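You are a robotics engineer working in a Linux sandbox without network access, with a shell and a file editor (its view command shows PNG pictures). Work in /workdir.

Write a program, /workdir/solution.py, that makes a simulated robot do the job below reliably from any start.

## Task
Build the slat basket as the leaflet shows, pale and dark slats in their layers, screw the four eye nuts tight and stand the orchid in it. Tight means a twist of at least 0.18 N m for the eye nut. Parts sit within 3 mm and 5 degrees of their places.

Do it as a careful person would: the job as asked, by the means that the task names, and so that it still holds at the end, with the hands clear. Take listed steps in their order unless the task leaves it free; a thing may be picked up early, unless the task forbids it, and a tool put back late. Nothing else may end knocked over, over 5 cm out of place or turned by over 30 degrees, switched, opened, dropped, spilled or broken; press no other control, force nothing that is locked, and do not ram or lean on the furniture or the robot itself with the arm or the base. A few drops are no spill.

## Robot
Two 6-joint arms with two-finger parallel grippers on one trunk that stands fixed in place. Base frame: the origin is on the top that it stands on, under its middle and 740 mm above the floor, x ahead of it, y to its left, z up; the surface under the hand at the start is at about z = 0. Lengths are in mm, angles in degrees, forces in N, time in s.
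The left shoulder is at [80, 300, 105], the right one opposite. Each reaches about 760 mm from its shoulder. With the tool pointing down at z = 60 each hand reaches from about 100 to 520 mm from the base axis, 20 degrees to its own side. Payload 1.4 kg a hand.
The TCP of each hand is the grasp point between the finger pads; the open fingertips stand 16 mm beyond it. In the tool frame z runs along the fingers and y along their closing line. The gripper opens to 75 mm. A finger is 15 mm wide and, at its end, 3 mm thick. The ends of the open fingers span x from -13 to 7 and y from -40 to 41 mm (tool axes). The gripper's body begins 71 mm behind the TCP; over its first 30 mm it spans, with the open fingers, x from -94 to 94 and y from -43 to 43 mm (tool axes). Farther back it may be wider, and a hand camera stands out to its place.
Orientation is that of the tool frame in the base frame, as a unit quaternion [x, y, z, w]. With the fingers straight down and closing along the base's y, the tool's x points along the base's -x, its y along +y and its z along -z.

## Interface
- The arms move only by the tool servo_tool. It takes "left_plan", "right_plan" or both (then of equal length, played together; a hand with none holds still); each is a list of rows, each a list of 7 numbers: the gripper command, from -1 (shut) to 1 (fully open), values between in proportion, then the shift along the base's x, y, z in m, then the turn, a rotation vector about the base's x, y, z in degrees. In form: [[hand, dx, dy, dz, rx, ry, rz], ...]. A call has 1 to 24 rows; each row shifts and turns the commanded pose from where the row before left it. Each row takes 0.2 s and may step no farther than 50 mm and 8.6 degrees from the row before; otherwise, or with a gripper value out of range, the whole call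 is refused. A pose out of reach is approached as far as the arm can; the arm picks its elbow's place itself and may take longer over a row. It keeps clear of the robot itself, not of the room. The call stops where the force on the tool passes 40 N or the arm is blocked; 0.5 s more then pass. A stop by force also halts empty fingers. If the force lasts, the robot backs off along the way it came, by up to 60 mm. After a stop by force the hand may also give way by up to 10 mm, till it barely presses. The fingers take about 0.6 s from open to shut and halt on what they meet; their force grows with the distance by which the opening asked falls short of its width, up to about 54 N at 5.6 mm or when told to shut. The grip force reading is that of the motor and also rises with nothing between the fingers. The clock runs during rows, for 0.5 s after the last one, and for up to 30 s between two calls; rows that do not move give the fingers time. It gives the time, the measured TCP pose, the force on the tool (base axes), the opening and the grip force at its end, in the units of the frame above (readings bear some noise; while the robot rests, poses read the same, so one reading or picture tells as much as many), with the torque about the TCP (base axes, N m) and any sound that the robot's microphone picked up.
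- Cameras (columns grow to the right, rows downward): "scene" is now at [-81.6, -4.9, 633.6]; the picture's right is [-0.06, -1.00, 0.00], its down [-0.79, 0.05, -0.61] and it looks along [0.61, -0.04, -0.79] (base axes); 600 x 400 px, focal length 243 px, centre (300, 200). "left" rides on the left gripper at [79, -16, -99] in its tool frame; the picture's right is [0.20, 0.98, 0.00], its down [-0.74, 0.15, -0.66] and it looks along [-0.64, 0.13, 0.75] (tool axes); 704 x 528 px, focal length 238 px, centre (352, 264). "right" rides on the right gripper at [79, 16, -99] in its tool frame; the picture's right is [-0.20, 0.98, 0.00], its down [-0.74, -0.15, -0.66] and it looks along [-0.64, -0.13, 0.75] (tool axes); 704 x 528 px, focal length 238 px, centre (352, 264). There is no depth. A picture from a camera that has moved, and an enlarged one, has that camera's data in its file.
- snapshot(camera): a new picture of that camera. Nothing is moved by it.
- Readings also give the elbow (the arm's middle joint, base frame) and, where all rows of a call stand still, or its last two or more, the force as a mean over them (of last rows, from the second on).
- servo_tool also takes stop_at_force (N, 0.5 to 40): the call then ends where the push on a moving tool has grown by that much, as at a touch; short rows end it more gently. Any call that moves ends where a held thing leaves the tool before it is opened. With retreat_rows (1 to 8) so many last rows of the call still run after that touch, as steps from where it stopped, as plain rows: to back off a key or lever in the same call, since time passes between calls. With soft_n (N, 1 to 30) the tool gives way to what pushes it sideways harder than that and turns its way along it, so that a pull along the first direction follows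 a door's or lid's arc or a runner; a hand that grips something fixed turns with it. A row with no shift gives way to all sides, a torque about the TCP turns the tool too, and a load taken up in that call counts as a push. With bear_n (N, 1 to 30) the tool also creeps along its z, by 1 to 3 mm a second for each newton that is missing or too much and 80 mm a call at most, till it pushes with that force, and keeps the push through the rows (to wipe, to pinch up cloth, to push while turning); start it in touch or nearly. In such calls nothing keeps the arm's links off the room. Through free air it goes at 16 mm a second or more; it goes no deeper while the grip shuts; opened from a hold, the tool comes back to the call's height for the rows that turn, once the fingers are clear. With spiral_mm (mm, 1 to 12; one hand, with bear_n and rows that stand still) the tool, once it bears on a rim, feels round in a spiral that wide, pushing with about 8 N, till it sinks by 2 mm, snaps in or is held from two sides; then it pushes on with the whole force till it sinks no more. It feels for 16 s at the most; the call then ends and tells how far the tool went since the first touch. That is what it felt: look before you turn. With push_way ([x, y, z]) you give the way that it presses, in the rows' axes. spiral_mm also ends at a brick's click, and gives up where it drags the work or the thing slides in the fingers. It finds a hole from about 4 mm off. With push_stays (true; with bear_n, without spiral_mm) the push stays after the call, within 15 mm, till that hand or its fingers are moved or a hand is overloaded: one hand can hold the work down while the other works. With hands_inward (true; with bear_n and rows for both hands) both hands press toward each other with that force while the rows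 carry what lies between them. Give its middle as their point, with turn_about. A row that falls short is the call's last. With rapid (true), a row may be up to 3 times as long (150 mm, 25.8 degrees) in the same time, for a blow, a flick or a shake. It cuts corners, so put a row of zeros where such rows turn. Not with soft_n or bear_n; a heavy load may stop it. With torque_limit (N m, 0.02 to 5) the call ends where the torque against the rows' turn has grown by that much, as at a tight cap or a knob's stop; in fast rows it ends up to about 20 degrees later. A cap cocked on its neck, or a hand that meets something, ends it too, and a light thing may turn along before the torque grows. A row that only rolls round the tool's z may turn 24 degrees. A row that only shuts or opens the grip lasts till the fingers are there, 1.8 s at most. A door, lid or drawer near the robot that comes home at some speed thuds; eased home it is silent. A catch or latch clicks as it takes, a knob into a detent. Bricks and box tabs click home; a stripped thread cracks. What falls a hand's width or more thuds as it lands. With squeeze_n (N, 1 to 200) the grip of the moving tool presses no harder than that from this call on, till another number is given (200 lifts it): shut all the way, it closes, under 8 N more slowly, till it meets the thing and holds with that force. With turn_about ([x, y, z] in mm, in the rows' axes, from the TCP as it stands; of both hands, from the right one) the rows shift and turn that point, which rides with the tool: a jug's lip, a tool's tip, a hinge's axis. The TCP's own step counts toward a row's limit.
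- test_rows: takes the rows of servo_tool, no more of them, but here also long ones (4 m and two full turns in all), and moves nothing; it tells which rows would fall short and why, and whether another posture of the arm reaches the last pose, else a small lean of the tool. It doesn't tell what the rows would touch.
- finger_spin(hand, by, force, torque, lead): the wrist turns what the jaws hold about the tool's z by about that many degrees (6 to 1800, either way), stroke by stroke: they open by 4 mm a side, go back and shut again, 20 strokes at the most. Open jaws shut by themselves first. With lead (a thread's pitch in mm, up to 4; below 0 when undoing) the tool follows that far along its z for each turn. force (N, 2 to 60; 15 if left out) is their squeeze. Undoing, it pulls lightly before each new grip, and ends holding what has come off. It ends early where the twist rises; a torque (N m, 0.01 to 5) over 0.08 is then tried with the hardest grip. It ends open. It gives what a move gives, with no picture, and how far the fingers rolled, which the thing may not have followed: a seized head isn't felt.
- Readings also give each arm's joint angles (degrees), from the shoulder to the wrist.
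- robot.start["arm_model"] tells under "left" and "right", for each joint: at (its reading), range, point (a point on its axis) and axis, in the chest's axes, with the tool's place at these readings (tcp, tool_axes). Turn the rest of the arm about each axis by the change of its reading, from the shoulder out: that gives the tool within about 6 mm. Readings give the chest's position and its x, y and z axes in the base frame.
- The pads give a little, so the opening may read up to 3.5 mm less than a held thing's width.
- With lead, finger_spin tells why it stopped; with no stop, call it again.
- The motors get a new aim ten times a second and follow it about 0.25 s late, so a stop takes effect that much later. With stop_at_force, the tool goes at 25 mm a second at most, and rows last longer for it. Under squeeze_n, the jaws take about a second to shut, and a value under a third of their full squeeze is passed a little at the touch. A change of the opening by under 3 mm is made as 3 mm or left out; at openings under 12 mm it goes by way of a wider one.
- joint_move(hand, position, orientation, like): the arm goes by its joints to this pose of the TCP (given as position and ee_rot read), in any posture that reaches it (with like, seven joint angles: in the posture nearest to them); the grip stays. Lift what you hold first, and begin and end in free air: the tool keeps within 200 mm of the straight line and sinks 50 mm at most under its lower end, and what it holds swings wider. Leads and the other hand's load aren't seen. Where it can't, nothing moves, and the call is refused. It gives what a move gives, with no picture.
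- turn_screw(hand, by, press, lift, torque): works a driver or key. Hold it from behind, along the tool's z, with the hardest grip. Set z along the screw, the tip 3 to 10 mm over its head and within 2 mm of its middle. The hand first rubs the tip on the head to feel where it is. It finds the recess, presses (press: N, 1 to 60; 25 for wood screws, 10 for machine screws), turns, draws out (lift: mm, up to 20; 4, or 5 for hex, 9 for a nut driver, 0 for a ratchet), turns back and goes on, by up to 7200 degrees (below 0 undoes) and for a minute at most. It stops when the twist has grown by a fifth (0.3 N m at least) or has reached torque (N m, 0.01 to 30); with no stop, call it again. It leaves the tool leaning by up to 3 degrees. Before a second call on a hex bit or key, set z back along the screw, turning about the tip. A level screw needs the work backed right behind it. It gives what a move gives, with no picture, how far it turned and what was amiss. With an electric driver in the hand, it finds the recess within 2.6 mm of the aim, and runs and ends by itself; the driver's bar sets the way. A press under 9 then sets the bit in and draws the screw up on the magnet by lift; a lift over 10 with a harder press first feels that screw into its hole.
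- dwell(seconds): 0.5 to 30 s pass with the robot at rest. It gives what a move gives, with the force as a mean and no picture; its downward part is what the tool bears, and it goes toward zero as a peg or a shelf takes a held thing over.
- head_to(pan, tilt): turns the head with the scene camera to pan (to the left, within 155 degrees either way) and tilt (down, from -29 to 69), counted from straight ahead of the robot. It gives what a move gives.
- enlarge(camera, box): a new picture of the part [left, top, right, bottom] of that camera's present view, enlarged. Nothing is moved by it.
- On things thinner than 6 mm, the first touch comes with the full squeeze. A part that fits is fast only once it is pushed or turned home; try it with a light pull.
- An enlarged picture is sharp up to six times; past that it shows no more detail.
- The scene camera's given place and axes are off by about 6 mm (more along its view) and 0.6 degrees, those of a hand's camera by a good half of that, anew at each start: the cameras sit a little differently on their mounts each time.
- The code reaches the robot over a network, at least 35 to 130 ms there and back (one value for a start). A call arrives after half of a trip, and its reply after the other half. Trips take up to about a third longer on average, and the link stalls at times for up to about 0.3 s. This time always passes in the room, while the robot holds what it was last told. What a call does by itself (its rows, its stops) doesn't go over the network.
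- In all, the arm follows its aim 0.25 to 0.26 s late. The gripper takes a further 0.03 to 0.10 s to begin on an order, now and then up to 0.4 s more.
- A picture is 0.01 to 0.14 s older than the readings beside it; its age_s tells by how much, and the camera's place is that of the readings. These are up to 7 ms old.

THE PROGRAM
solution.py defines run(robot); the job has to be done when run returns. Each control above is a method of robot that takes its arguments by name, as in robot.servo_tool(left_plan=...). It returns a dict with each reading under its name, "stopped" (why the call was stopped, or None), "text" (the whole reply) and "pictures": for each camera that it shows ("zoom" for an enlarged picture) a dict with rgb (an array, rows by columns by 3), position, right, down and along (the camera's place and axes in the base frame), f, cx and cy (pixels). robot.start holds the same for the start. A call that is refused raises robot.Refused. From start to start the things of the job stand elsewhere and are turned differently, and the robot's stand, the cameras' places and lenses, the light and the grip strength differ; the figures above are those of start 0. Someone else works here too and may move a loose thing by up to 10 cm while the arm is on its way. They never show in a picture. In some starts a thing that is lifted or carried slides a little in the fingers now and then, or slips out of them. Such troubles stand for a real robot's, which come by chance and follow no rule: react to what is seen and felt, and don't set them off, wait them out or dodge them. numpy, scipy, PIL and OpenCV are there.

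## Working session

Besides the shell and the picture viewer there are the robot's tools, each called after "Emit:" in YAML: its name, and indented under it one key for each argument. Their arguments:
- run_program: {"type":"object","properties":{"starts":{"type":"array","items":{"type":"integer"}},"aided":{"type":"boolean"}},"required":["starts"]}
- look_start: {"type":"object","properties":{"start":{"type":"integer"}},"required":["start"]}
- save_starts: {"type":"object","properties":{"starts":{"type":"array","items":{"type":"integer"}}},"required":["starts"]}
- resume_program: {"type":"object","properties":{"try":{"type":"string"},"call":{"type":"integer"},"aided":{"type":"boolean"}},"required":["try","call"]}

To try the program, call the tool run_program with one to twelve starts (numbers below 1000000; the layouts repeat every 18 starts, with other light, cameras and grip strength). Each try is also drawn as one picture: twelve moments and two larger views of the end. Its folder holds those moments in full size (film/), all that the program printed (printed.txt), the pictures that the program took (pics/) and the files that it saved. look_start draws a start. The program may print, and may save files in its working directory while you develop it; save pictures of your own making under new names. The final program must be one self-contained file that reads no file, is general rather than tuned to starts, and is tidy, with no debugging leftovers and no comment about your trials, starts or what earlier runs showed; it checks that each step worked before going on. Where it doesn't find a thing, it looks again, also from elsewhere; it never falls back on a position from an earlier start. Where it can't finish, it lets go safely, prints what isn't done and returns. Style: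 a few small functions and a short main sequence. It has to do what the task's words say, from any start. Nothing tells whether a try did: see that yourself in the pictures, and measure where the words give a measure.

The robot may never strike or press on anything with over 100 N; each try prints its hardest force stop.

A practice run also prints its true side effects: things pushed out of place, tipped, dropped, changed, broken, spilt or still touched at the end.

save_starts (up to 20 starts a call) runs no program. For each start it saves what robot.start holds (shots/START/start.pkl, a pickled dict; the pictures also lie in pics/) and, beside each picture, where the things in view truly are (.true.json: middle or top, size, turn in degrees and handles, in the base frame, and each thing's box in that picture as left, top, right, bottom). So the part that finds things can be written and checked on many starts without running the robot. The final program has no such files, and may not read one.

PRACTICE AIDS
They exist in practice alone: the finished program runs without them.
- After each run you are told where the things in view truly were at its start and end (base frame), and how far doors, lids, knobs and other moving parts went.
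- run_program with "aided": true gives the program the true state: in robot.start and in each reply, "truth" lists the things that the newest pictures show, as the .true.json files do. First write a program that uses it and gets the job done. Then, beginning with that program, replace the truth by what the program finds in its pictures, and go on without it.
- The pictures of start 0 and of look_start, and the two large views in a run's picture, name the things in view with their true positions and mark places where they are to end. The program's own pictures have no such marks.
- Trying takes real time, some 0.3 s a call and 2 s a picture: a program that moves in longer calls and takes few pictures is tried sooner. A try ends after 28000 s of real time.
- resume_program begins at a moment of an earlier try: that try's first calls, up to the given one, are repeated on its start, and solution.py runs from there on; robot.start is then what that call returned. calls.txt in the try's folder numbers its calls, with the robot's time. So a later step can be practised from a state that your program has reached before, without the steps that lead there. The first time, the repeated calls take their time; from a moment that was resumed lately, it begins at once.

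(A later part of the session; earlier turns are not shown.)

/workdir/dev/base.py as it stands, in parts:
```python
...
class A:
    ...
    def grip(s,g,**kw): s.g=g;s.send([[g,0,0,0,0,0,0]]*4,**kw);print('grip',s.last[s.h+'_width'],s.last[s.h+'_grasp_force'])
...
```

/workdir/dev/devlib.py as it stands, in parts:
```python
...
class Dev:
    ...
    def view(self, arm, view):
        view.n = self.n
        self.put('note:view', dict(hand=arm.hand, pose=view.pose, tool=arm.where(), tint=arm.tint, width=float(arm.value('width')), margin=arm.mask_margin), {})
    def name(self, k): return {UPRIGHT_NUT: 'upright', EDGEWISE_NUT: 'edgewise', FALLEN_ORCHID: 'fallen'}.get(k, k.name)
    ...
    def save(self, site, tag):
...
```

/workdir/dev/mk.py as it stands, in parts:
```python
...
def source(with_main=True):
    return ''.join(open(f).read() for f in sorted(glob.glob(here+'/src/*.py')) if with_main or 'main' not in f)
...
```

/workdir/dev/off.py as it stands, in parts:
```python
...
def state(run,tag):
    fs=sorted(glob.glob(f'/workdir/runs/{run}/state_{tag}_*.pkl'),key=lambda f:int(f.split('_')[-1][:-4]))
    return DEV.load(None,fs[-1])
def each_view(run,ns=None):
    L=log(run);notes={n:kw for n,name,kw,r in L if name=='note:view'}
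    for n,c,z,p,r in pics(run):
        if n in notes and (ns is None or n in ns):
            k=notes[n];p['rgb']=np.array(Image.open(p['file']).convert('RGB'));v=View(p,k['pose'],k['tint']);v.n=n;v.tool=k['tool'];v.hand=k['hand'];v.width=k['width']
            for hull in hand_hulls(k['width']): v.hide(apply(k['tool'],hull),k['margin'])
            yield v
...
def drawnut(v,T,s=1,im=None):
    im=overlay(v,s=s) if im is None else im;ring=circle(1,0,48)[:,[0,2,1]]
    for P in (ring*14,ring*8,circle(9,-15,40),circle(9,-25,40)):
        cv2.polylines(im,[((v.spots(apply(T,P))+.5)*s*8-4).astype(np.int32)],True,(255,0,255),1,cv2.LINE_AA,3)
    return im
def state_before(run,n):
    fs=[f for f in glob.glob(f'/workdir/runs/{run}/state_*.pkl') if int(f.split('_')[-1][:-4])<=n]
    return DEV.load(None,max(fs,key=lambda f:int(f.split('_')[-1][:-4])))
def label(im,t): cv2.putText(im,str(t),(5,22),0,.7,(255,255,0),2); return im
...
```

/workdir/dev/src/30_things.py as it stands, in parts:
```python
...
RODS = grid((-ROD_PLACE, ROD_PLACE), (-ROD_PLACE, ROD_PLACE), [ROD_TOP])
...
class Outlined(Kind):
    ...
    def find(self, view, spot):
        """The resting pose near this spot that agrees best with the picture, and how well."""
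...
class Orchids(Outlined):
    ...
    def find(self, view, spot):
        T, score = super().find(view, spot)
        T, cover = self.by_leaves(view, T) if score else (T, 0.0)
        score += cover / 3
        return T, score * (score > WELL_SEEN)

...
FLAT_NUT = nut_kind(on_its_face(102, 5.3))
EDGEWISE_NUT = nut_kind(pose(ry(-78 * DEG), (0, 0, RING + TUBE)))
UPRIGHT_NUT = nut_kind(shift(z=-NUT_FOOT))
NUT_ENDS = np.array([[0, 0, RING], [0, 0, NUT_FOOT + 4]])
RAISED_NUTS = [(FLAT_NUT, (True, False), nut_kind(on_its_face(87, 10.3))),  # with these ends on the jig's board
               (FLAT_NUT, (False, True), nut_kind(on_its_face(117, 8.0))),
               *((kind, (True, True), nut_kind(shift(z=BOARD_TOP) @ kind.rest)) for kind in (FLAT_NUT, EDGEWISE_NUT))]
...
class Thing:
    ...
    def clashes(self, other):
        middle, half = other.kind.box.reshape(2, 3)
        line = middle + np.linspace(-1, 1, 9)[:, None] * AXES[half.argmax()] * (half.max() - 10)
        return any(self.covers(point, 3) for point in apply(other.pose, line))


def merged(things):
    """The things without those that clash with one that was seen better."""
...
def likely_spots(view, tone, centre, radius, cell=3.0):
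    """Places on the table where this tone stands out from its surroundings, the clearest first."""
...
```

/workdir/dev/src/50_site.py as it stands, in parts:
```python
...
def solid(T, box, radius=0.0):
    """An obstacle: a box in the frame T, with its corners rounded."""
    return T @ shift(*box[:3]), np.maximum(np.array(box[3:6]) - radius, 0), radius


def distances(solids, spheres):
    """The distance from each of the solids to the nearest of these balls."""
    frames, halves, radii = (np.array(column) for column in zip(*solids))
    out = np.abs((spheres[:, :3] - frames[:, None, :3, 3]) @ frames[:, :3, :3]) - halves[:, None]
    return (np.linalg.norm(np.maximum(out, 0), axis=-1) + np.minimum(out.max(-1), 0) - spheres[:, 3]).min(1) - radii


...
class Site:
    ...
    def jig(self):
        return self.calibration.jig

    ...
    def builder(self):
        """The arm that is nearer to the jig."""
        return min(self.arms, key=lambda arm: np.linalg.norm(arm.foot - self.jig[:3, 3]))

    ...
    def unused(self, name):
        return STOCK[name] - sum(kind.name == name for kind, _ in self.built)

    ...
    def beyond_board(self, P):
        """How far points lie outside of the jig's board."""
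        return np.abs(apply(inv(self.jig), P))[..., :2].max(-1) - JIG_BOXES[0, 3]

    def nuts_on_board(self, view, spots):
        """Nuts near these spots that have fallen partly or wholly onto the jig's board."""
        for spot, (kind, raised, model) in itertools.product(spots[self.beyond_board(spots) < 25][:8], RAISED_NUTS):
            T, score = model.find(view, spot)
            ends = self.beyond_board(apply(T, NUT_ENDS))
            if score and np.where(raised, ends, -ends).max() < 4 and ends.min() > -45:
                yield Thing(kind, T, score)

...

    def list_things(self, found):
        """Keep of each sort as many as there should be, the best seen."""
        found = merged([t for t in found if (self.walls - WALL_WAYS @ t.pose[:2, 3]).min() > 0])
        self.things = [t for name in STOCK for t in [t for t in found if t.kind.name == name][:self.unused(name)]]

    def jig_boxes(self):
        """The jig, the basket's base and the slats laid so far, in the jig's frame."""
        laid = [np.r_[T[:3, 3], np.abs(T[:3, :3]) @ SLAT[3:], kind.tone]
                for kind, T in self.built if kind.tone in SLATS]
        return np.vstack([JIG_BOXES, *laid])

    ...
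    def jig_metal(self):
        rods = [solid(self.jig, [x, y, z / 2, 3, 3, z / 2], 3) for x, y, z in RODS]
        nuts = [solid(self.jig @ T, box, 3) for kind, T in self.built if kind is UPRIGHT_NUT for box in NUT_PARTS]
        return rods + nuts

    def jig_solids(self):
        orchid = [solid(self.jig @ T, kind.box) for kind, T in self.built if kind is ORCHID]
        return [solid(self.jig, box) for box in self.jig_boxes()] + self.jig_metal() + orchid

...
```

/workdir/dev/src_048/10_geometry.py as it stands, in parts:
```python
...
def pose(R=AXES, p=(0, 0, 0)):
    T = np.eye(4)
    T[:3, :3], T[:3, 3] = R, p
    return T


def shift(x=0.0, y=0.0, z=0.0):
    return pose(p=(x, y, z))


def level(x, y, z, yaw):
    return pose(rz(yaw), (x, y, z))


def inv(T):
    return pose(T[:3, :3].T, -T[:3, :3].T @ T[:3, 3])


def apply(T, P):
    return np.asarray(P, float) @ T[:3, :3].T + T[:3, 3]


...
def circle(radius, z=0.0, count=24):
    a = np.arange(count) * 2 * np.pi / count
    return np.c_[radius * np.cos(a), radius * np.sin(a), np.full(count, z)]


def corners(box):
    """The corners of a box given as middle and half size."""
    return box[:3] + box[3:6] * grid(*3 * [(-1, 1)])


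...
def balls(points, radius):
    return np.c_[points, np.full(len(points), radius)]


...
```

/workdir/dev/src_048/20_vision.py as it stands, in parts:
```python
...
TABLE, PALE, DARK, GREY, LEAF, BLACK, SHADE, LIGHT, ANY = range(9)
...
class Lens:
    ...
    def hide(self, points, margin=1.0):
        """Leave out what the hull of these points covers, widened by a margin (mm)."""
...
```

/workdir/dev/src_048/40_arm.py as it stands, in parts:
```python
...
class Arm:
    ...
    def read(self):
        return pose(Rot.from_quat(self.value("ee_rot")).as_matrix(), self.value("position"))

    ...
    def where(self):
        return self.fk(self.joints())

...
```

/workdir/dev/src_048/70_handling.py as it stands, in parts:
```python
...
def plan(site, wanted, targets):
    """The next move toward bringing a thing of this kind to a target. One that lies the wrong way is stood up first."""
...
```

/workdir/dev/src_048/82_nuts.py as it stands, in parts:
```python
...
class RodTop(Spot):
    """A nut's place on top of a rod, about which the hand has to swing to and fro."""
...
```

View /tmp/m.png

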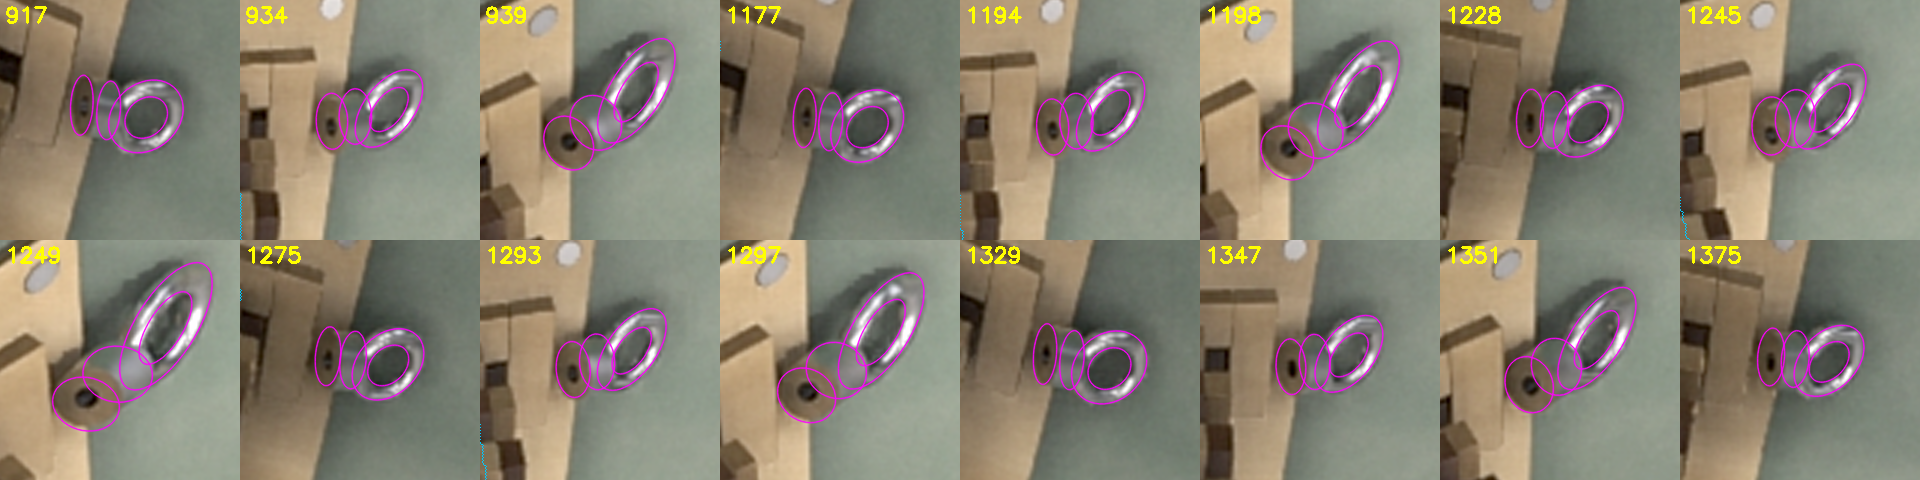

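```bash
cd /workdir/dev; cat > /tmp/e.py <<'E'
from ed import *
f='src/50_site.py'
s=open(f).read()
a=s.index('    def nuts_on_board('); b=s.index('    def list_things(')
s=s[:a]+'''    def nuts_on_board(self, view):
        """Nuts that have fallen partly or wholly onto the jig's board, beside the basket."""
        spots = likely_spots(view, GREY, self.jig[:2, 3], 170)
        for spot, (kind, raised, model) in itertools.product(spots[self.beyond_board(spots) < 25][:8], RAISED_NUTS):
            T, score = model.find(view, spot)
            ends = self.beyond_board(apply(T, NUT_ENDS))
            if score and np.where(raised, ends, -ends).max() < 4 and ends.min() > -35:
                yield Thing(kind, T, score)

    def sightings(self, view, kinds, centre, radius):
        """The loose things in a view. The jig's wood is hidden only after the nuts, which show well against it."""
        kinds, found = list(filter(self.is_sought, kinds)), []
        for metal, solids in ((True, self.jig_metal()), (False, self.jig_solids())):
            for T, half, rounding in solids:
                view.hide(apply(T, corners(np.r_[0, 0, 0, half + rounding])), 2)
            for kind in (kind for kind in kinds if (kind.tone == GREY) == metal):
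                found += [t for t in sightings(view, kind, centre, radius) if self.beyond_board(t.pose[:3, 3]) > -5]
            if metal and UPRIGHT_NUT in kinds:
                found += self.nuts_on_board(view)
        return found

'''+s[b:]
open(f,'w').write(s)
E
PYTHONPATH=. python3 /tmp/e.py; cat > /tmp/t2.py <<'E'
import sys; sys.path.insert(0,'/workdir/dev')
from off import *
tiles=[]
for run in sys.argv[2:]:
    n_views=0; t0=time.time()
    tags=sorted(int(f.split('_')[-1][:-4]) for f in glob.glob(f'/workdir/runs/{run}/state_*.pkl'))
    cur=None
    for v in each_view(run):
        if v.n<70 or (v.n>tags[1] and v.f>330): continue
        k=max([t for t in tags[1:] if t<=v.n],default=tags[1])
        if k!=cur: cur=k; site=state_before(run,k)
        if not site.unused('eye nut'): break
        if v.width<20 and v.n>tags[1]: continue
        if v.n>tags[1] and v.width<70: continue
        for T_,half,r in site.jig_metal(): v.hide(apply(T_,corners(np.r_[0,0,0,half+r])),2)
        n_views+=1
        new=list(site.nuts_on_board(v))
        if new:
            old=[t for k in (FLAT_NUT,EDGEWISE_NUT,UPRIGHT_NUT) for t in sightings(v,k,site.jig[:2,3],170)]
            for t in merged(new):
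                rival=max([o.score for o in old if o.clashes(t)],default=0)
                X=inv(site.jig)@t.pose
                print(run,v.n,DEV.name(t.kind),X[:3,3].round(0),(-X[:3,2]).round(1),'%.2f rival %.2f'%(t.score,rival),flush=True)
                im=np.pad(drawnut(v,t.pose,2),((200,200),(200,200),(0,0))); u,w=(v.spots(t.pose[:3,3])*2).astype(int)
                tiles.append(label(np.ascontiguousarray(im[w+100:w+300,u+100:u+300]),f'{run[-4:]} {v.n}'))
    print(run,n_views,'views %.0fs'%(time.time()-t0),flush=True)
if tiles:
    tiles=tiles[:40]; tiles+=[0*tiles[0]]*(-len(tiles)%8)
    Image.fromarray(np.vstack([np.hstack(tiles[k:k+8]) for k in range(0,len(tiles),8)])).save(sys.argv[1])
E
(OMP_NUM_THREADS=1 python3 /tmp/t2.py /tmp/m.png 047_start2034 047_start2036 047_start2037 047_start2038 047_start2039 047_start2041 > /tmp/a.txt 2>&1 & OMP_NUM_THREADS=1 python3 /tmp/t2.py /tmp/m2.png 047_start2046 047_start2047 047_start2048 047_start2049 047_start2050 047_start2051 > /tmp/b.txt 2>&1; wait); cat /tmp/a.txt /tmp/b.txt
```

```text
047_start2034 65 views 16s
047_start2036 66 views 16s
047_start2037 64 views 10s
047_start2038 110 eye nut [117. -69.   8.] [-0.3  0.9  0.5] 0.53 rival 0.69
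047_start2038 70 views 14s
047_start2039 73 eye nut [ -76. -119.    8.] [0.8 0.4 0.5] 0.64 rival 0.71
047_start2039 107 edgewise [ -83. -107.   22.] [ 0.9 -0.2 -0.2] 0.65 rival 0.74
047_start2039 109 eye nut [ -75. -122.    8.] [0.7 0.5 0.5] 0.47 rival 0.00
047_start2039 111 edgewise [ -86. -108.   22.] [ 1.  -0.1 -0.2] 0.56 rival 0.70
047_start2039 66 views 15s
047_start2041 59 views 11s
047_start2046 61 views 9s
047_start2047 71 views 13s
047_start2048 62 views 12s
047_start2049 63 views 9s
047_start2050 56 views 9s
047_start2051 76 views 15s
```

```bash
cd /workdir/dev; cat > /tmp/t3.py <<'E'
import sys; sys.path.insert(0,'/workdir/dev')
from off import *
from collections import Counter
run=sys.argv[1]; N=int(sys.argv[2])
site0=state(run,'17'); rng=np.random.default_rng(int(run[-2:]))
src=open('/workdir/dev/src/90_main.py').read()
print(run,'jig',site0.jig[:2,3].round(),site0.builder.hand,[DEV.name(t.kind) for t in site0.things])
cases=[(FLAT_NUT,(False,False),FLAT_NUT)]+RAISED_NUTS
res=Counter()
for k in range(N):
    kind,raised,model=cases[k%len(cases)]
    while True:
        T=site0.jig@level(*rng.uniform(-135,135,2),0,rng.uniform(0,6.28))@model.rest
        ends=site0.beyond_board(apply(T,NUT_ENDS))
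        X=inv(site0.jig)@T
        body=apply(X,np.r_[circle(14,0,12)[:,[0,2,1]],circle(9,-25,8),circle(9,-15,8)])
        blocks=[solid(pose(),b) for b in site0.jig_boxes()[1:]]
        if np.where(raised,ends,-ends).max()<0 and ends.min()>-35 and distances(blocks,balls(body,0)).min()>0 and X[0,3]<80:
            if any(raised) or 0<site0.beyond_board(apply(site0.jig,body)).min()<8: break
    site=copy.copy(site0); site.things=[t for t in site0.things if t.kind.name!='eye nut']+[Thing(kind,T,0.6)]
    t0=time.time()
    try: m=plan(site,UPRIGHT_NUT,[RodTop(site.jig@shift(*RODS[3]))]); out=f'{m.arm.hand} cost {m.cost:.1f} w {m.grip.width} to {DEV.name(m.target.kind)}'+('' if m.source.kind is kind else ' (other thing)')
    except Mishap as e: out='NONE'
    res[(DEV.name(kind),raised,out=='NONE' or 'other' in out)]+=1
    print(DEV.name(kind)[:4],[int(r) for r in raised],X[:2,3].round(0),'foot',(-X[:2,2]).round(1),out,'%.0fs'%(time.time()-t0),flush=True)
print(res)
E
(OMP_NUM_THREADS=1 timeout 500 python3 /tmp/t3.py 047_start2036 30 > /tmp/a.txt 2>&1 & OMP_NUM_THREADS=1 timeout 500 python3 /tmp/t3.py 047_start2041 30 > /tmp/b.txt 2>&1; wait); cat /tmp/a.txt /tmp/b.txt
```

```text
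047_start2036 jig [ 388. -149.] right ['eye nut', 'orchid']
eye  [0, 0] [  36. -129.] foot [-0.9  0.2] right cost 0.5 w 50.5 to orchid (other thing) 7s
eye  [1, 0] [  13. -110.] foot [ 0.8 -0.6] right cost 0.5 w 50.5 to orchid (other thing) 7s
eye  [0, 1] [-104. -115.] foot [0.8 0.4] right cost 2.2 w 27.5 to eye nut 3s
eye  [1, 1] [-87.  16.] foot [-0.9 -0.4] left cost 5.2 w 18.0 to eye nut 7s
edge [1, 1] [-40.  81.] foot [0.9 0.3] NONE 6s
eye  [0, 0] [ 33. 126.] foot [0.1 1. ] left cost 1.8 w 27.0 to eye nut 3s
eye  [1, 0] [  76. -112.] foot [-0.4 -0.9] right cost 5.6 w 18.0 to eye nut 12s
eye  [0, 1] [ 18. 114.] foot [ 0.1 -0.9] left cost 7.7 w 18.0 to eye nut 7s
eye  [1, 1] [ 12. -95.] foot [0.7 0.7] right cost 0.5 w 50.5 to orchid (other thing) 8s
edge [1, 1] [ 40. 108.] foot [ 1. -0.] NONE 6s
eye  [0, 0] [-122.   25.] foot [-0.6  0.7] left cost 3.1 w 18.0 to eye nut 4s
eye  [1, 0] [ -70. -114.] foot [-0.7 -0.7] right cost 0.6 w 50.5 to orchid (other thing) 8s
eye  [0, 1] [  -2. -106.] foot [-0.6  0.6] right cost 0.5 w 50.5 to orchid (other thing) 8s
eye  [1, 1] [-12. -82.] foot [ 0.7 -0.7] right cost 0.5 w 50.5 to orchid (other thing) 8s
edge [1, 1] [-12.  84.] foot [-0.3  0.9] left cost 6.8 w 18.0 to edgewise 12s
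eye  [0, 0] [ 27. 122.] foot [0.4 0.9] left cost 2.8 w 18.0 to eye nut 4s
eye  [1, 0] [-100.   19.] foot [-0.7 -0.7] left cost 10.6 w 18.0 to eye nut 13s
eye  [0, 1] [-111. -109.] foot [0.8 0.4] right cost 1.5 w 27.5 to eye nut 3s
eye  [1, 1] [-96.  -9.] foot [0.2 1. ] right cost 0.4 w 50.5 to orchid (other thing) 8s
edge [1, 1] [-106.   39.] foot [0. 1.] right cost 10.9 w 18.0 to edgewise 12s
eye  [0, 0] [ 43. 122.] foot [-1.   0.2] left cost 6.9 w 39.5 to eye nut 8s
eye  [1, 0] [-26. 106.] foot [-1.   0.1] NONE 7s
eye  [0, 1] [-118.   38.] foot [ 0.9 -0.3] right cost 4.5 w 27.5 to eye nut 7s
eye  [1, 1] [  7. -78.] foot [ 1.  -0.2] right cost 0.4 w 50.5 to orchid (other thing) 8s
edge [1, 1] [-2. 85.] foot [0. 1.] left cost 4.0 w 5.4 to edgewise 5s
eye  [0, 0] [-114.  126.] foot [ 0.9 -0.2] right cost 2.3 w 27.0 to upright 2s
eye  [1, 0] [  51. -114.] foot [-0. -1.] right cost 5.1 w 18.0 to eye nut 10s
eye  [0, 1] [ 29. 121.] foot [-0.2 -0.9] left cost 3.4 w 27.5 to eye nut 6s
eye  [1, 1] [-15. -96.] foot [ 1.  -0.2] right cost 0.5 w 50.5 to orchid (other thing) 8s
edge [1, 1] [-87.  -3.] foot [-0.3 -0.9] right cost 0.4 w 50.5 to orchid (other thing) 7s
Counter({('eye nut', (False, True), False): 5, ('eye nut', (False, False), False): 5, ('eye nut', (True, True), True): 5, ('eye nut', (True, False), True): 3, ('edgewise', (True, True), True): 3, ('eye nut', (True, False), False): 3, ('edgewise', (True, True), False): 3, ('eye nut', (False, False), True): 1, ('eye nut', (True, True), False): 1, ('eye nut', (False, True), True): 1})
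047_start2041 jig [385. 192.] left ['eye nut', 'orchid']
eye  [0, 0] [ 78. 123.] foot [-0.9  0.4] left cost 7.8 w 39.5 to eye nut 27s
eye  [1, 0] [ -16. -109.] foot [ 0.8 -0.6] left cost 7.8 w 18.0 to eye nut 12s
eye  [0, 1] [-123.   50.] foot [ 0.9 -0.1] NONE 7s
eye  [1, 1] [  7. -88.] foot [ 1.  -0.1] NONE 8s
edge [1, 1] [-80.  20.] foot [-0.4 -0.9] NONE 6s
eye  [0, 0] [-127. -116.] foot [-0.2 -1. ] left cost 0.7 w 27.0 to eye nut 2s
eye  [1, 0] [-106.  111.] foot [-0.6  0.8] left cost 3.6 w 18.0 to eye nut 8s
eye  [0, 1] [   4. -109.] foot [-0.1  0.9] right cost 5.1 w 18.0 to eye nut 8s
eye  [1, 1] [-18. -88.] foot [-0.7 -0.7] NONE 8s
edge [1, 1] [-103.   37.] foot [0.2 1. ] NONE 6s
eye  [0, 0] [ 33. 123.] foot [-0.2  1. ] left cost 8.7 w 18.0 to eye nut 22s
eye  [1, 0] [  -9. -103.] foot [-0.6 -0.8] right cost 7.6 w 18.0 to eye nut 8s
eye  [0, 1] [ 27. 107.] foot [-0.5 -0.7] NONE 7s
eye  [1, 1] [ 22. -94.] foot [ 0.8 -0.6] NONE 7s
edge [1, 1] [-18.  81.] foot [0.9 0.3] NONE 6s
eye  [0, 0] [-134.   78.] foot [0.8 0.5] left cost 3.2 w 27.0 to upright 2s
eye  [1, 0] [-13. 105.] foot [-0.9  0.4] left cost 11.5 w 18.0 to eye nut 16s
eye  [0, 1] [  6. 124.] foot [-0.  -0.9] left cost 2.5 w 27.5 to eye nut 3s
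eye  [1, 1] [  15. -104.] foot [-1.  0.] NONE 8s
edge [1, 1] [17. 96.] foot [-0.6 -0.8] NONE 6s
eye  [0, 0] [-125.   -9.] foot [-0.9 -0.2] right cost 2.7 w 18.0 to eye nut 3s
eye  [1, 0] [ 20. 102.] foot [-0.4  0.9] left cost 10.8 w 18.0 to eye nut 23s
eye  [0, 1] [-109.   36.] foot [ 0.3 -0.8] left cost 9.7 w 18.0 to eye nut 10s
eye  [1, 1] [-26. -88.] foot [ 0.4 -0.9] right cost 4.9 w 18.0 to eye nut 8s
edge [1, 1] [ -14. -100.] foot [-0.9  0.3] NONE 6s
eye  [0, 0] [-126.  -60.] foot [-1.  0.] right cost 1.9 w 27.0 to eye nut 3s
eye  [1, 0] [-112.   21.] foot [-0.7  0.7] NONE 8s
eye  [0, 1] [ -83. -125.] foot [-0.1  0.9] right cost 2.1 w 27.0 to eye nut 5s
eye  [1, 1] [ -5. -84.] foot [ 0.7 -0.7] NONE 8s
edge [1, 1] [-82.  23.] foot [-0.7  0.7] NONE 6s
Counter({('eye nut', (False, False), False): 6, ('edgewise', (True, True), True): 6, ('eye nut', (True, False), False): 5, ('eye nut', (True, True), True): 5, ('eye nut', (False, True), False): 4, ('eye nut', (False, True), True): 2, ('eye nut', (True, True), False): 1, ('eye nut', (True, False), True): 1})
```

```bash
cd /workdir; cmp solution.py dev/final_048.py && echo same; wc -l solution.py; ls dev/src; diff -r dev/src dev/src_048 | head -150
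```

```text
same
2302 solution.py
10_geometry.py
20_vision.py
30_things.py
40_arm.py
50_site.py
60_survey.py
70_handling.py
80_basket.py
82_nuts.py
85_orchid.py
90_main.py
diff -r dev/src/30_things.py dev/src_048/30_things.py
256,260d255
< def on_its_face(tipped, height):
<     """The pose of a nut that is tipped by so many degrees, with its ring's middle at this height."""
<     return pose(ry(-tipped * DEG) @ rz(90 * DEG), (0, 0, height))
< 
< 
269c264
< FLAT_NUT = nut_kind(on_its_face(102, 5.3))
---
> FLAT_NUT = nut_kind(pose(ry(-102 * DEG) @ rz(90 * DEG), (0, 0, 5.3)))
272,275d266
< NUT_ENDS = np.array([[0, 0, RING], [0, 0, NUT_FOOT + 4]])
< RAISED_NUTS = [(FLAT_NUT, (True, False), nut_kind(on_its_face(87, 10.3))),  # with these ends on the jig's board
<                (FLAT_NUT, (False, True), nut_kind(on_its_face(117, 8.0))),
<                *((kind, (True, True), nut_kind(shift(z=BOARD_TOP) @ kind.rest)) for kind in (FLAT_NUT, EDGEWISE_NUT))]
diff -r dev/src/50_site.py dev/src_048/50_site.py
79,91d78
<     def beyond_board(self, P):
<         """How far points lie outside of the jig's board."""
<         return np.abs(apply(inv(self.jig), P))[..., :2].max(-1) - JIG_BOXES[0, 3]
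< 
<     def nuts_on_board(self, view):
<         """Nuts that have fallen partly or wholly onto the jig's board, beside the basket."""
<         spots = likely_spots(view, GREY, self.jig[:2, 3], 170)
<         for spot, (kind, raised, model) in itertools.product(spots[self.beyond_board(spots) < 25][:8], RAISED_NUTS):
<             T, score = model.find(view, spot)
<             ends = self.beyond_board(apply(T, NUT_ENDS))
<             if score and np.where(raised, ends, -ends).max() < 4 and ends.min() > -35:
<                 yield Thing(kind, T, score)
< 
94c81
<         kinds, found = list(filter(self.is_sought, kinds)), []
---
>         found = []
98,102c85,88
<             for kind in (kind for kind in kinds if (kind.tone == GREY) == metal):
<                 found += [t for t in sightings(view, kind, centre, radius) if self.beyond_board(t.pose[:3, 3]) > -5]
<             if metal and UPRIGHT_NUT in kinds:
<                 found += self.nuts_on_board(view)
<         return found
---
>             for kind in kinds:
>                 if (kind.tone == GREY) == metal and self.is_sought(kind):
>                     found += sightings(view, kind, centre, radius)
>         return [thing for thing in found if np.abs(inv(self.jig) @ thing.pose)[:2, 3].max() > JIG_BOXES[0, 3] - 5]
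```

```bash
cd /workdir; ls; ls -d */ | head; ls tries 2>/dev/null | tail -30
```

```text
dev
pics
runs
shots
solution.py
start0
dev/
pics/
runs/
shots/
start0/
```

```bash
cd /workdir/dev; cat src/90_main.py; cat src/50_site.py; cat mk.py; cat go.py
```

```text
# ---------------------------------------------------------------- the job

TROUBLES = (Mishap, ValueError, cv2.error)  # the last two come of a picture that shows nothing to go by


def get_bearings(site):
    for arm in site.arms:
        park(site, site.other(arm))
        find_jig(site, arm)
        calibrate(site, arm)
    survey(site)


def back_off(site, arm):
    """Go straight up till the hand and its load are above the rods, or away from the bench as after a pick."""
    T = arm.where()
    lowest = apply(T @ arm.held[1], corners(arm.held[0].box))[:, 2].min() if arm.held else T[2, 3] - TIP
    if site.jig is not None and np.abs(inv(site.jig) @ T)[:2, 3].max() < 115:
        goal = shift(z=max(ROD_TOP + 45 - lowest, 0)) @ T
    elif site.move and site.move.arm is arm and lowest < (ORCHID_HEIGHT if site.move.source.kind is ORCHID else 40):
        goal = site.move.source.above(T)
    else:
        goal = T
    if apart(goal, T) > 1:
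        arm.play(arm.paced(arm.line_to(goal), 5.0))


def free_hand(site, arm):
    """Back off, and put back what the hand still holds, or look for what it has lost."""
    lost = None
    if arm.has_lost_load():
        kind, T, arm.held = arm.held[0], arm.where() @ arm.held[1], None
        lost = Thing(kind, level(*T[:2, 3], 0, heading(T @ inv(kind.rest))) @ kind.rest, 0.0)
        site.things.append(lost)
    if not arm.held and arm.opening == 0:
        arm.set_jaws(max(site.move.grip.opening, arm.value("width") + 14))
    back_off(site, arm)
    if arm.held:
        put_down(site, site.move, site.move.source, site.move.take)
    elif lost:
        refresh(site, arm.look(), lost.pose[:2, 3])


def free_hands(site):
    for arm in sorted(site.arms, key=lambda arm: not arm.held):
        free_hand(site, arm)


def recover(site, tried):
    """Free the hands, note the move that gave trouble, and look over the bench where something is missing."""
    free_hands(site)
    if site.move:
        site.shun(site.move.arm, site.move.take, site.move.give)
        for thing in site.things:
            thing.failures += apart(thing.pose, site.move.source.pose) < 25
    missing = sum(thing.score >= WELL_SEEN for thing in site.things) < sum(map(site.unused, STOCK))
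    if site.bench.any() and (tried > 1 or missing):
        survey(site, site.dice.uniform(-10, 10))


def attempt(site, step, *args):
    """Do a step, and where it goes wrong, set things right and do it again."""
    done, site.shunned = len(site.built), []
    for tried in range(8):
        try:
            if tried:
                recover(site, tried)
            return step(site, *args) if len(site.built) == done else None
        except (*TROUBLES, site.robot.Refused) as mishap:
            trouble = mishap
            print(f"Trouble: {trouble}")
            say("TROUBLE", trouble, traceback.format_exc()); DEV.save(site, "trouble")  #DBG
    raise Mishap(trouble)


def job():
    return [("raise the hands", raise_hands),
            ("look over the bench", get_bearings),
            *((f"lay slat {k + 1}", lay_slat, *slat) for k, slat in enumerate(slat_places())),
            *((f"screw on eye nut {k + 1}", fit_nut, rod) for k, rod in enumerate(RODS)),
            ("stand the orchid in the basket", stand_orchid),
            ("centre the orchid", centre_orchid)]


def stand_clear(site):
    for _ in range(3):
        try:
            free_hands(site)
            for arm in site.arms:
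                park(site, arm)
            return
        except (*TROUBLES, site.robot.Refused) as mishap:
            trouble = mishap
    print(f"The arms are not parked, as {trouble}")


def work(site, steps):
    try:
        while steps:
            attempt(site, *steps[0][1:])
            say("DONE", steps[0][0]); DEV.save(site, str(21 - len(steps)))  #DBG
            steps.pop(0)
    except Mishap as mishap:
        print(f"Gave up, as {mishap}. Not done: " + "; ".join(step[0] for step in steps))
    stand_clear(site)


def run(robot):
    robot = DEV.wrap(robot)  #DBG
    work(Site(robot), job())


# ---------------------------------------------------------------- the bench and what is on it

CELL, MAP_CORNER, MAP_SIZE = 4.0, np.array([-160.0, -1000.0]), (270, 500)
MAP = np.dstack([*np.meshgrid(*(c + CELL * np.arange(n) for c, n in zip(MAP_CORNER, MAP_SIZE)), indexing="ij"),
                 np.zeros(MAP_SIZE)])
WALL_WAYS = circle(1, 0, 120)[np.r_[-37:-22, -7:8], :2]  # the walls stand behind the bench and to its right
LEAFLET_LEAN, GUARD = 0.4, 35.0  # the robot keeps its arms this much farther apart than they are wide
TRUNK = [(shift(z=30), np.array([0, 0, 30.0]), 55.0),
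         (pose(ry(-13.8 * DEG), (-65, 0, 335)), np.array([0, 0, 273.0]), 55.0)]


def solid(T, box, radius=0.0):
    """An obstacle: a box in the frame T, with its corners rounded."""
    return T @ shift(*box[:3]), np.maximum(np.array(box[3:6]) - radius, 0), radius


def distances(solids, spheres):
    """The distance from each of the solids to the nearest of these balls."""
    frames, halves, radii = (np.array(column) for column in zip(*solids))
    out = np.abs((spheres[:, :3] - frames[:, None, :3, 3]) @ frames[:, :3, :3]) - halves[:, None]
    return (np.linalg.norm(np.maximum(out, 0), axis=-1) + np.minimum(out.max(-1), 0) - spheres[:, 3]).min(1) - radii


def wide_parts(mask, width):
    """The mask without what is narrower than so many cells."""
    disc = cv2.getStructuringElement(cv2.MORPH_ELLIPSE, (width, width))
    return cv2.morphologyEx(mask.astype(np.uint8), cv2.MORPH_OPEN, disc)


def large_parts(mask, least, width):
    """Those of the wide parts that cover more than this area (mm^2)."""
    _, labels, stats, _ = cv2.connectedComponentsWithStats(wide_parts(mask, width))
    return (labels > 0) & (stats[labels, cv2.CC_STAT_AREA] * CELL ** 2 > least)


def signed_distance(mask):
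    outside, inside = (cv2.distanceTransform(m.astype(np.uint8), cv2.DIST_L2, 5) for m in (~mask, mask))
    return CELL * (np.minimum(outside, 250) - inside - 0.5)


class Site:
    """The arms, the jig with what is built in it, the loose things and the fixed obstacles."""

    def __init__(self, robot):
        self.robot, self.arms = robot, [Arm(robot, hand) for hand in SIDE]
        self.calibration = Calibration(self.arms)
        self.things, self.built, self.move = [], [], None
        self.shunned = []  # the arms and postures with which the present step has gone wrong
        self.seen, self.bare = np.zeros((2, *MAP_SIZE))
        self.bench, self.room = np.zeros(MAP_SIZE, bool), np.full((2, *MAP_SIZE), 999.0, np.float32)
        self.feet = np.any([(np.abs(MAP - foot)[..., :2] < [85, 130]).all(-1) for foot in FOOT.values()], 0)
        self.walls = np.full(len(WALL_WAYS), 9999.0)
        self.dice = np.random.default_rng(0)

    @property
    def jig(self):
        return self.calibration.jig

    @property
    def builder(self):
        """The arm that is nearer to the jig."""
        return min(self.arms, key=lambda arm: np.linalg.norm(arm.foot - self.jig[:3, 3]))

    def other(self, arm):
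        return self.arms[arm is self.arms[0]]

    def shun(self, arm, *ways):
        self.shunned += [(arm, arm.ik(way.end)) for way in ways]

    def unused(self, name):
        return STOCK[name] - sum(kind.name == name for kind, _ in self.built)

    def is_sought(self, kind):
        stands = any(thing.kind is ORCHID and thing.score >= WELL_SEEN for thing in self.things)
        return self.unused(kind.name) and not (kind is FALLEN_ORCHID and stands)

    def beyond_board(self, P):
        """How far points lie outside of the jig's board."""
        return np.abs(apply(inv(self.jig), P))[..., :2].max(-1) - JIG_BOXES[0, 3]

    def nuts_on_board(self, view):
        """Nuts that have fallen partly or wholly onto the jig's board, beside the basket."""
        spots = likely_spots(view, GREY, self.jig[:2, 3], 170)
        for spot, (kind, raised, model) in itertools.product(spots[self.beyond_board(spots) < 25][:8], RAISED_NUTS):
            T, score = model.find(view, spot)
            ends = self.beyond_board(apply(T, NUT_ENDS))
            if score and np.where(raised, ends, -ends).max() < 4 and ends.min() > -35:
                yield Thing(kind, T, score)

    def sightings(self, view, kinds, centre, radius):
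        """The loose things in a view. The jig's wood is hidden only after the nuts, which show well against it."""
        kinds, found = list(filter(self.is_sought, kinds)), []
        for metal, solids in ((True, self.jig_metal()), (False, self.jig_solids())):
            for T, half, rounding in solids:
                view.hide(apply(T, corners(np.r_[0, 0, 0, half + rounding])), 2)
            for kind in (kind for kind in kinds if (kind.tone == GREY) == metal):
                found += [t for t in sightings(view, kind, centre, radius) if self.beyond_board(t.pose[:3, 3]) > -5]
            if metal and UPRIGHT_NUT in kinds:
                found += self.nuts_on_board(view)
        return found

    def list_things(self, found):
        """Keep of each sort as many as there should be, the best seen."""
        found = merged([t for t in found if (self.walls - WALL_WAYS @ t.pose[:2, 3]).min() > 0])
        self.things = [t for name in STOCK for t in [t for t in found if t.kind.name == name][:self.unused(name)]]

    def jig_boxes(self):
        """The jig, the basket's base and the slats laid so far, in the jig's frame."""
        laid = [np.r_[T[:3, 3], np.abs(T[:3, :3]) @ SLAT[3:], kind.tone]
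                for kind, T in self.built if kind.tone in SLATS]
        return np.vstack([JIG_BOXES, *laid])

    def jig_edges(self, view, X):
        return outline(view, X, self.jig_boxes(), THREADS)

    def basket_edges(self, view, X):
        return outline(view, X, self.jig_boxes(), THREADS, first=BASE_BOXES_FROM)

    def jig_metal(self):
        rods = [solid(self.jig, [x, y, z / 2, 3, 3, z / 2], 3) for x, y, z in RODS]
        nuts = [solid(self.jig @ T, box, 3) for kind, T in self.built if kind is UPRIGHT_NUT for box in NUT_PARTS]
        return rods + nuts

    def jig_solids(self):
        orchid = [solid(self.jig @ T, kind.box) for kind, T in self.built if kind is ORCHID]
        return [solid(self.jig, box) for box in self.jig_boxes()] + self.jig_metal() + orchid

    def arm_balls(self, arm, q=None):
        places, _, T = arm.chain(arm.joints() if q is None else q)
        hand = balls(apply(T, [[-35, 0, -90], [-20, 0, -25], [60, 0, -100], [-44, 0, -150]]), 68)
        return np.r_[link_balls(places), hand, balls([arm.foot - [0, 0, 55]], 75)]

    def obstacles(self, arm, but=None, parked=False):
        """All that an arm has to keep clear of, with the other arm as it stands or as it will be parked."""
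        other, out = self.other(arm), [*TRUNK, solid(shift(*arm.foot), [-20, 0, -95, 0, 0, 0], 55)]
        others_balls = self.arm_balls(other, other.parked if parked else None)
        out += [(shift(*ball[:3]), np.zeros(3), ball[3] + GUARD) for ball in others_balls]
        out += [solid(t.pose, t.kind.box, 30 * (t.kind.name == ORCHID.name)) for t in self.things if t is not but]
        return out + (self.jig_solids() if self.jig is not None else [])

    def on_bench(self, P):
        return pixels(np.uint8(self.bench), (P[:, :2] - MAP_CORNER)[None, :, ::-1] / CELL).all()

    def room_at(self, P):
        """The distance from points to the walls, the leaflet, which leans back, and plants, which spread upward."""
        leaflet, plants = (pixels(room, (P[:, :2] - P[:, 2:] * [lean, 0] - MAP_CORNER)[None, :, ::-1] / CELL)[0]
                           for room, lean in zip(self.room, (LEAFLET_LEAN, 0)))
        leaves = np.interp(P[:, 2], (70, 200, 330, 430), (0, 100, 100, 0))
        return np.min([(self.walls - P[:, :2] @ WALL_WAYS.T).min(1), leaflet, plants - leaves], 0)

    def gaps(self, arm, q, opening, solids, load=None):
        """How far the arm at q, with a load (kind, pose in hand), is from the room, from itself and from each solid."""
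        places, _, T = arm.chain(q)
        hand, links = hand_balls(arm.hand, opening), link_balls(places)[3:]
        own = np.r_[np.c_[apply(T, hand[:, :3]), hand[:, 3]], links]
        over_table = 3 + 4 * (own[:, 2] - own[:, 3]).min()
        if load:
            own = np.r_[own, balls(apply(T @ load[1], load[0].skin), 0)]
        middle, to_solids = apply(T, [-20, 0, -50]), distances(solids, links)
        near = [k for k, (frame, half, radius) in enumerate(solids)
                if np.linalg.norm(frame[:3, 3] - middle) < 190 + np.linalg.norm(half) + radius]
        if near:
            to_solids[near] = distances([solids[k] for k in near], own)
        return np.r_[over_table, (self.room_at(own[:, :3]) - own[:, 3]).min(), arm.own_gap(q), to_solids]

    def clearance(self, arm, q, opening, solids):
        return self.gaps(arm, q, opening, solids).min()

    def hide_robot(self, view, arm):
        for ball in self.arm_balls(self.other(arm)):
            if apply(inv(view.pose), ball[:3])[2] > 70:
                view.hide(corners(np.r_[ball[:3], np.full(3, 0.8 * ball[3])]))
        for each in self.arms:
            view.hide(corners(np.r_[each.foot[:2], 0, 55, 118, 4]))

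    def chart(self, lens, bare):
        """Note where a picture shows the bench bare, and with that how far off the walls are at the least."""
        uv = lens.spots(MAP)
        shown = lens.shows(uv) & (np.linalg.norm(MAP - lens.pose[:3, 3], axis=-1) < 2.8 * lens.pose[2, 3])
        self.seen += shown
        self.bare += shown & (pixels(bare, uv) > 0)
        self.bench = large_parts(self.bare > 0.3 * self.seen, 9000, 5)
        self.walls = (MAP[self.bench | self.feet][:, :2] @ WALL_WAYS.T).max(0)

    def chart_tall_things(self):
        """What hides the bench from nearly all sides is tall.

        The largest such patch is the leaflet's, but for slim wedges at its ends that only lie behind it."""
        hull = cv2.convexHull(np.argwhere(self.bench)[:, ::-1].astype(np.int32))
        self.bench = (cv2.fillConvexPoly(np.zeros(MAP_SIZE, np.uint8), hull, 1) > 0) & ~self.feet
        tall = large_parts(self.bench & (MAP[..., 0] > 150) & (self.bare < 0.3 * self.seen), 900, 7)
        shadow = large_parts(tall, 30000, 1)
        depths = shadow.sum(0)
        deep = depths > 0.85 * np.median(np.append(depths[depths > 0], 0))
        leaflet = shadow & deep | large_parts(shadow & ~deep, 900, 11)
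        self.room = np.array([signed_distance(leaflet), signed_distance(tall & ~shadow)])


# ---------------------------------------------------------------- getting about

def posture(arm, azimuth, lift, tilt):
    """Joint angles that hold the hand as high as it goes with this lean of the upper arm and tilt of the tool."""
    wrist = min(81, 85 + arm.errors[3])
    return DEG * np.array([-SIDE[arm.hand] * azimuth, lift, 180 - lift - wrist - tilt, wrist, 90, 0])


def azimuth_of(arm, point):
    return np.arctan2(*(point - arm.foot)[1::-1]) / DEG


def check_route(site, arm, stations, solids, ends):
    """Close waypoints along the stations and their clearances, or None where the way gets too tight."""
    legs = [np.linspace(a, b, int(np.abs((b - a) * [450, 450, 450, 280, 220, 130]).max() / 14) + 2)[1:]
            for a, b in zip(stations, stations[1:])]
    waypoints = np.concatenate(legs)
    least = np.zeros(len(waypoints))
    for k in site.dice.permutation(len(waypoints)):
        gaps, T = site.gaps(arm, waypoints[k], arm.value("width"), solids, arm.held), arm.fk(waypoints[k])
        needed = np.min([granted - 1.5 + 0.12 * apart(T, end) for granted, end in ends], 0)
        if (gaps < np.minimum(needed, 22)).any():
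            return None
        least[k] = gaps.min()
    return waypoints, least


def detours(site, arm, start, goal):
    """Lists of stations from start to goal, roughly the shortest first."""
    def raised(q, share, tilt=22):
        return q + share * np.r_[0, (posture(arm, 0, -10, tilt) - q)[1:4], 0, 0]

    yield [start, goal]
    for a, b in sorted(grid(*2 * [(0, 0.15, 0.3, 0.6, 1)]).tolist(), key=sum)[1:]:
        yield [start, raised(start, a), raised(goal, b), goal]
    for tilt in np.linspace(22, 50, 150):
        a, b = (raised(q, site.dice.uniform(0, 0.4)) + site.dice.normal(0, 7 * DEG, 6) for q in (start, goal))
        if min(arm.leeway(a), arm.leeway(b)) > 1:
            yield [start, a, raised(a, 0.8, tilt), raised(b, 0.8, tilt), b, goal]


def route_steps(clearances):
    """The pace along a route: the slower the nearer things are, and easing off at the end, lest the arm swing."""
    gaps, count = np.pad(clearances, 3, "edge"), len(clearances)
    return np.clip([min(0.6 * gaps[k:k + 7].min(), 8 * (count - k)) for k in range(count)], 6, 36)


def travel(site, arm, goal):
    """Take the arm to these joint angles, clear of everything.

    Near the way's ends it may be as close to things as it is there."""
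    arm.start_afresh()
    start, solids, ends = arm.joints(), site.obstacles(arm), []
    for q in (start, goal):
        gaps = site.gaps(arm, q, arm.value("width"), solids, arm.held)
        ends.append((np.minimum(gaps, max(gaps.min(), 5)), arm.fk(q)))
    for stations in detours(site, arm, start, goal):
        route = check_route(site, arm, stations, solids, ends)
        if route:
            return arm.follow(route[0], route_steps(route[1]))
    raise Mishap(f"no clear way was found for the {arm.hand} arm")


def park(site, arm):
    if np.abs(arm.joints() - arm.parked).max() > 4 * DEG:
        travel(site, arm, arm.parked)


def choose_parking(site, arm):
    """Park the arm as far outward as there is room."""
    for azimuth in range(10, 51, 10):
        q = posture(arm, SIDE[arm.hand] * azimuth, -15, 20)
        if site.clearance(arm, q, OPEN, TRUNK) < 40:
            break
        arm.parked = q
"""mk.py [main.py | --final | --lib]: build solution.py"""
import sys,glob,re,os
here=os.path.dirname(os.path.abspath(__file__))
def source(with_main=True):
    return ''.join(open(f).read() for f in sorted(glob.glob(here+'/src/*.py')) if with_main or 'main' not in f)
def lib(): return source(False)+open(here+'/devlib.py').read()
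if __name__=='__main__':
    a=sys.argv[1] if len(sys.argv)>1 else ''
    if a=='--final': s=''.join(l for l in source().splitlines(True) if not l.rstrip().endswith('#DBG'))
    else: s=source()+open(here+'/devlib.py').read()+(open(a).read() if a else '')
    compile(s,'solution.py','exec');open('/workdir/solution.py','w').write(s);print(len(s.splitlines()),'lines')
"""go.py STATE CALL < body : dev build that resumes from a saved state"""
import sys,glob,textwrap,mk,os
st=glob.glob(sys.argv[1]);assert len(st)==1,st;st=os.path.abspath(st[0]);n=int(sys.argv[2]) if len(sys.argv)>2 else int(st.split('_')[-1][:-4])
s=mk.source()+open(mk.here+'/devlib.py').read()+f'''
def run(robot):
    robot = DEV.wrap(robot); DEV.n = {n}; site = DEV.load(robot, {st!r}); L, R = site.arms
    try:
{textwrap.indent(sys.stdin.read(),8*' ')}
    except Exception:
        say(traceback.format_exc()); print(traceback.format_exc()[-400:])
'''
compile(s,'solution.py','exec');open('/workdir/solution.py','w').write(s);print('resume at',n)
```

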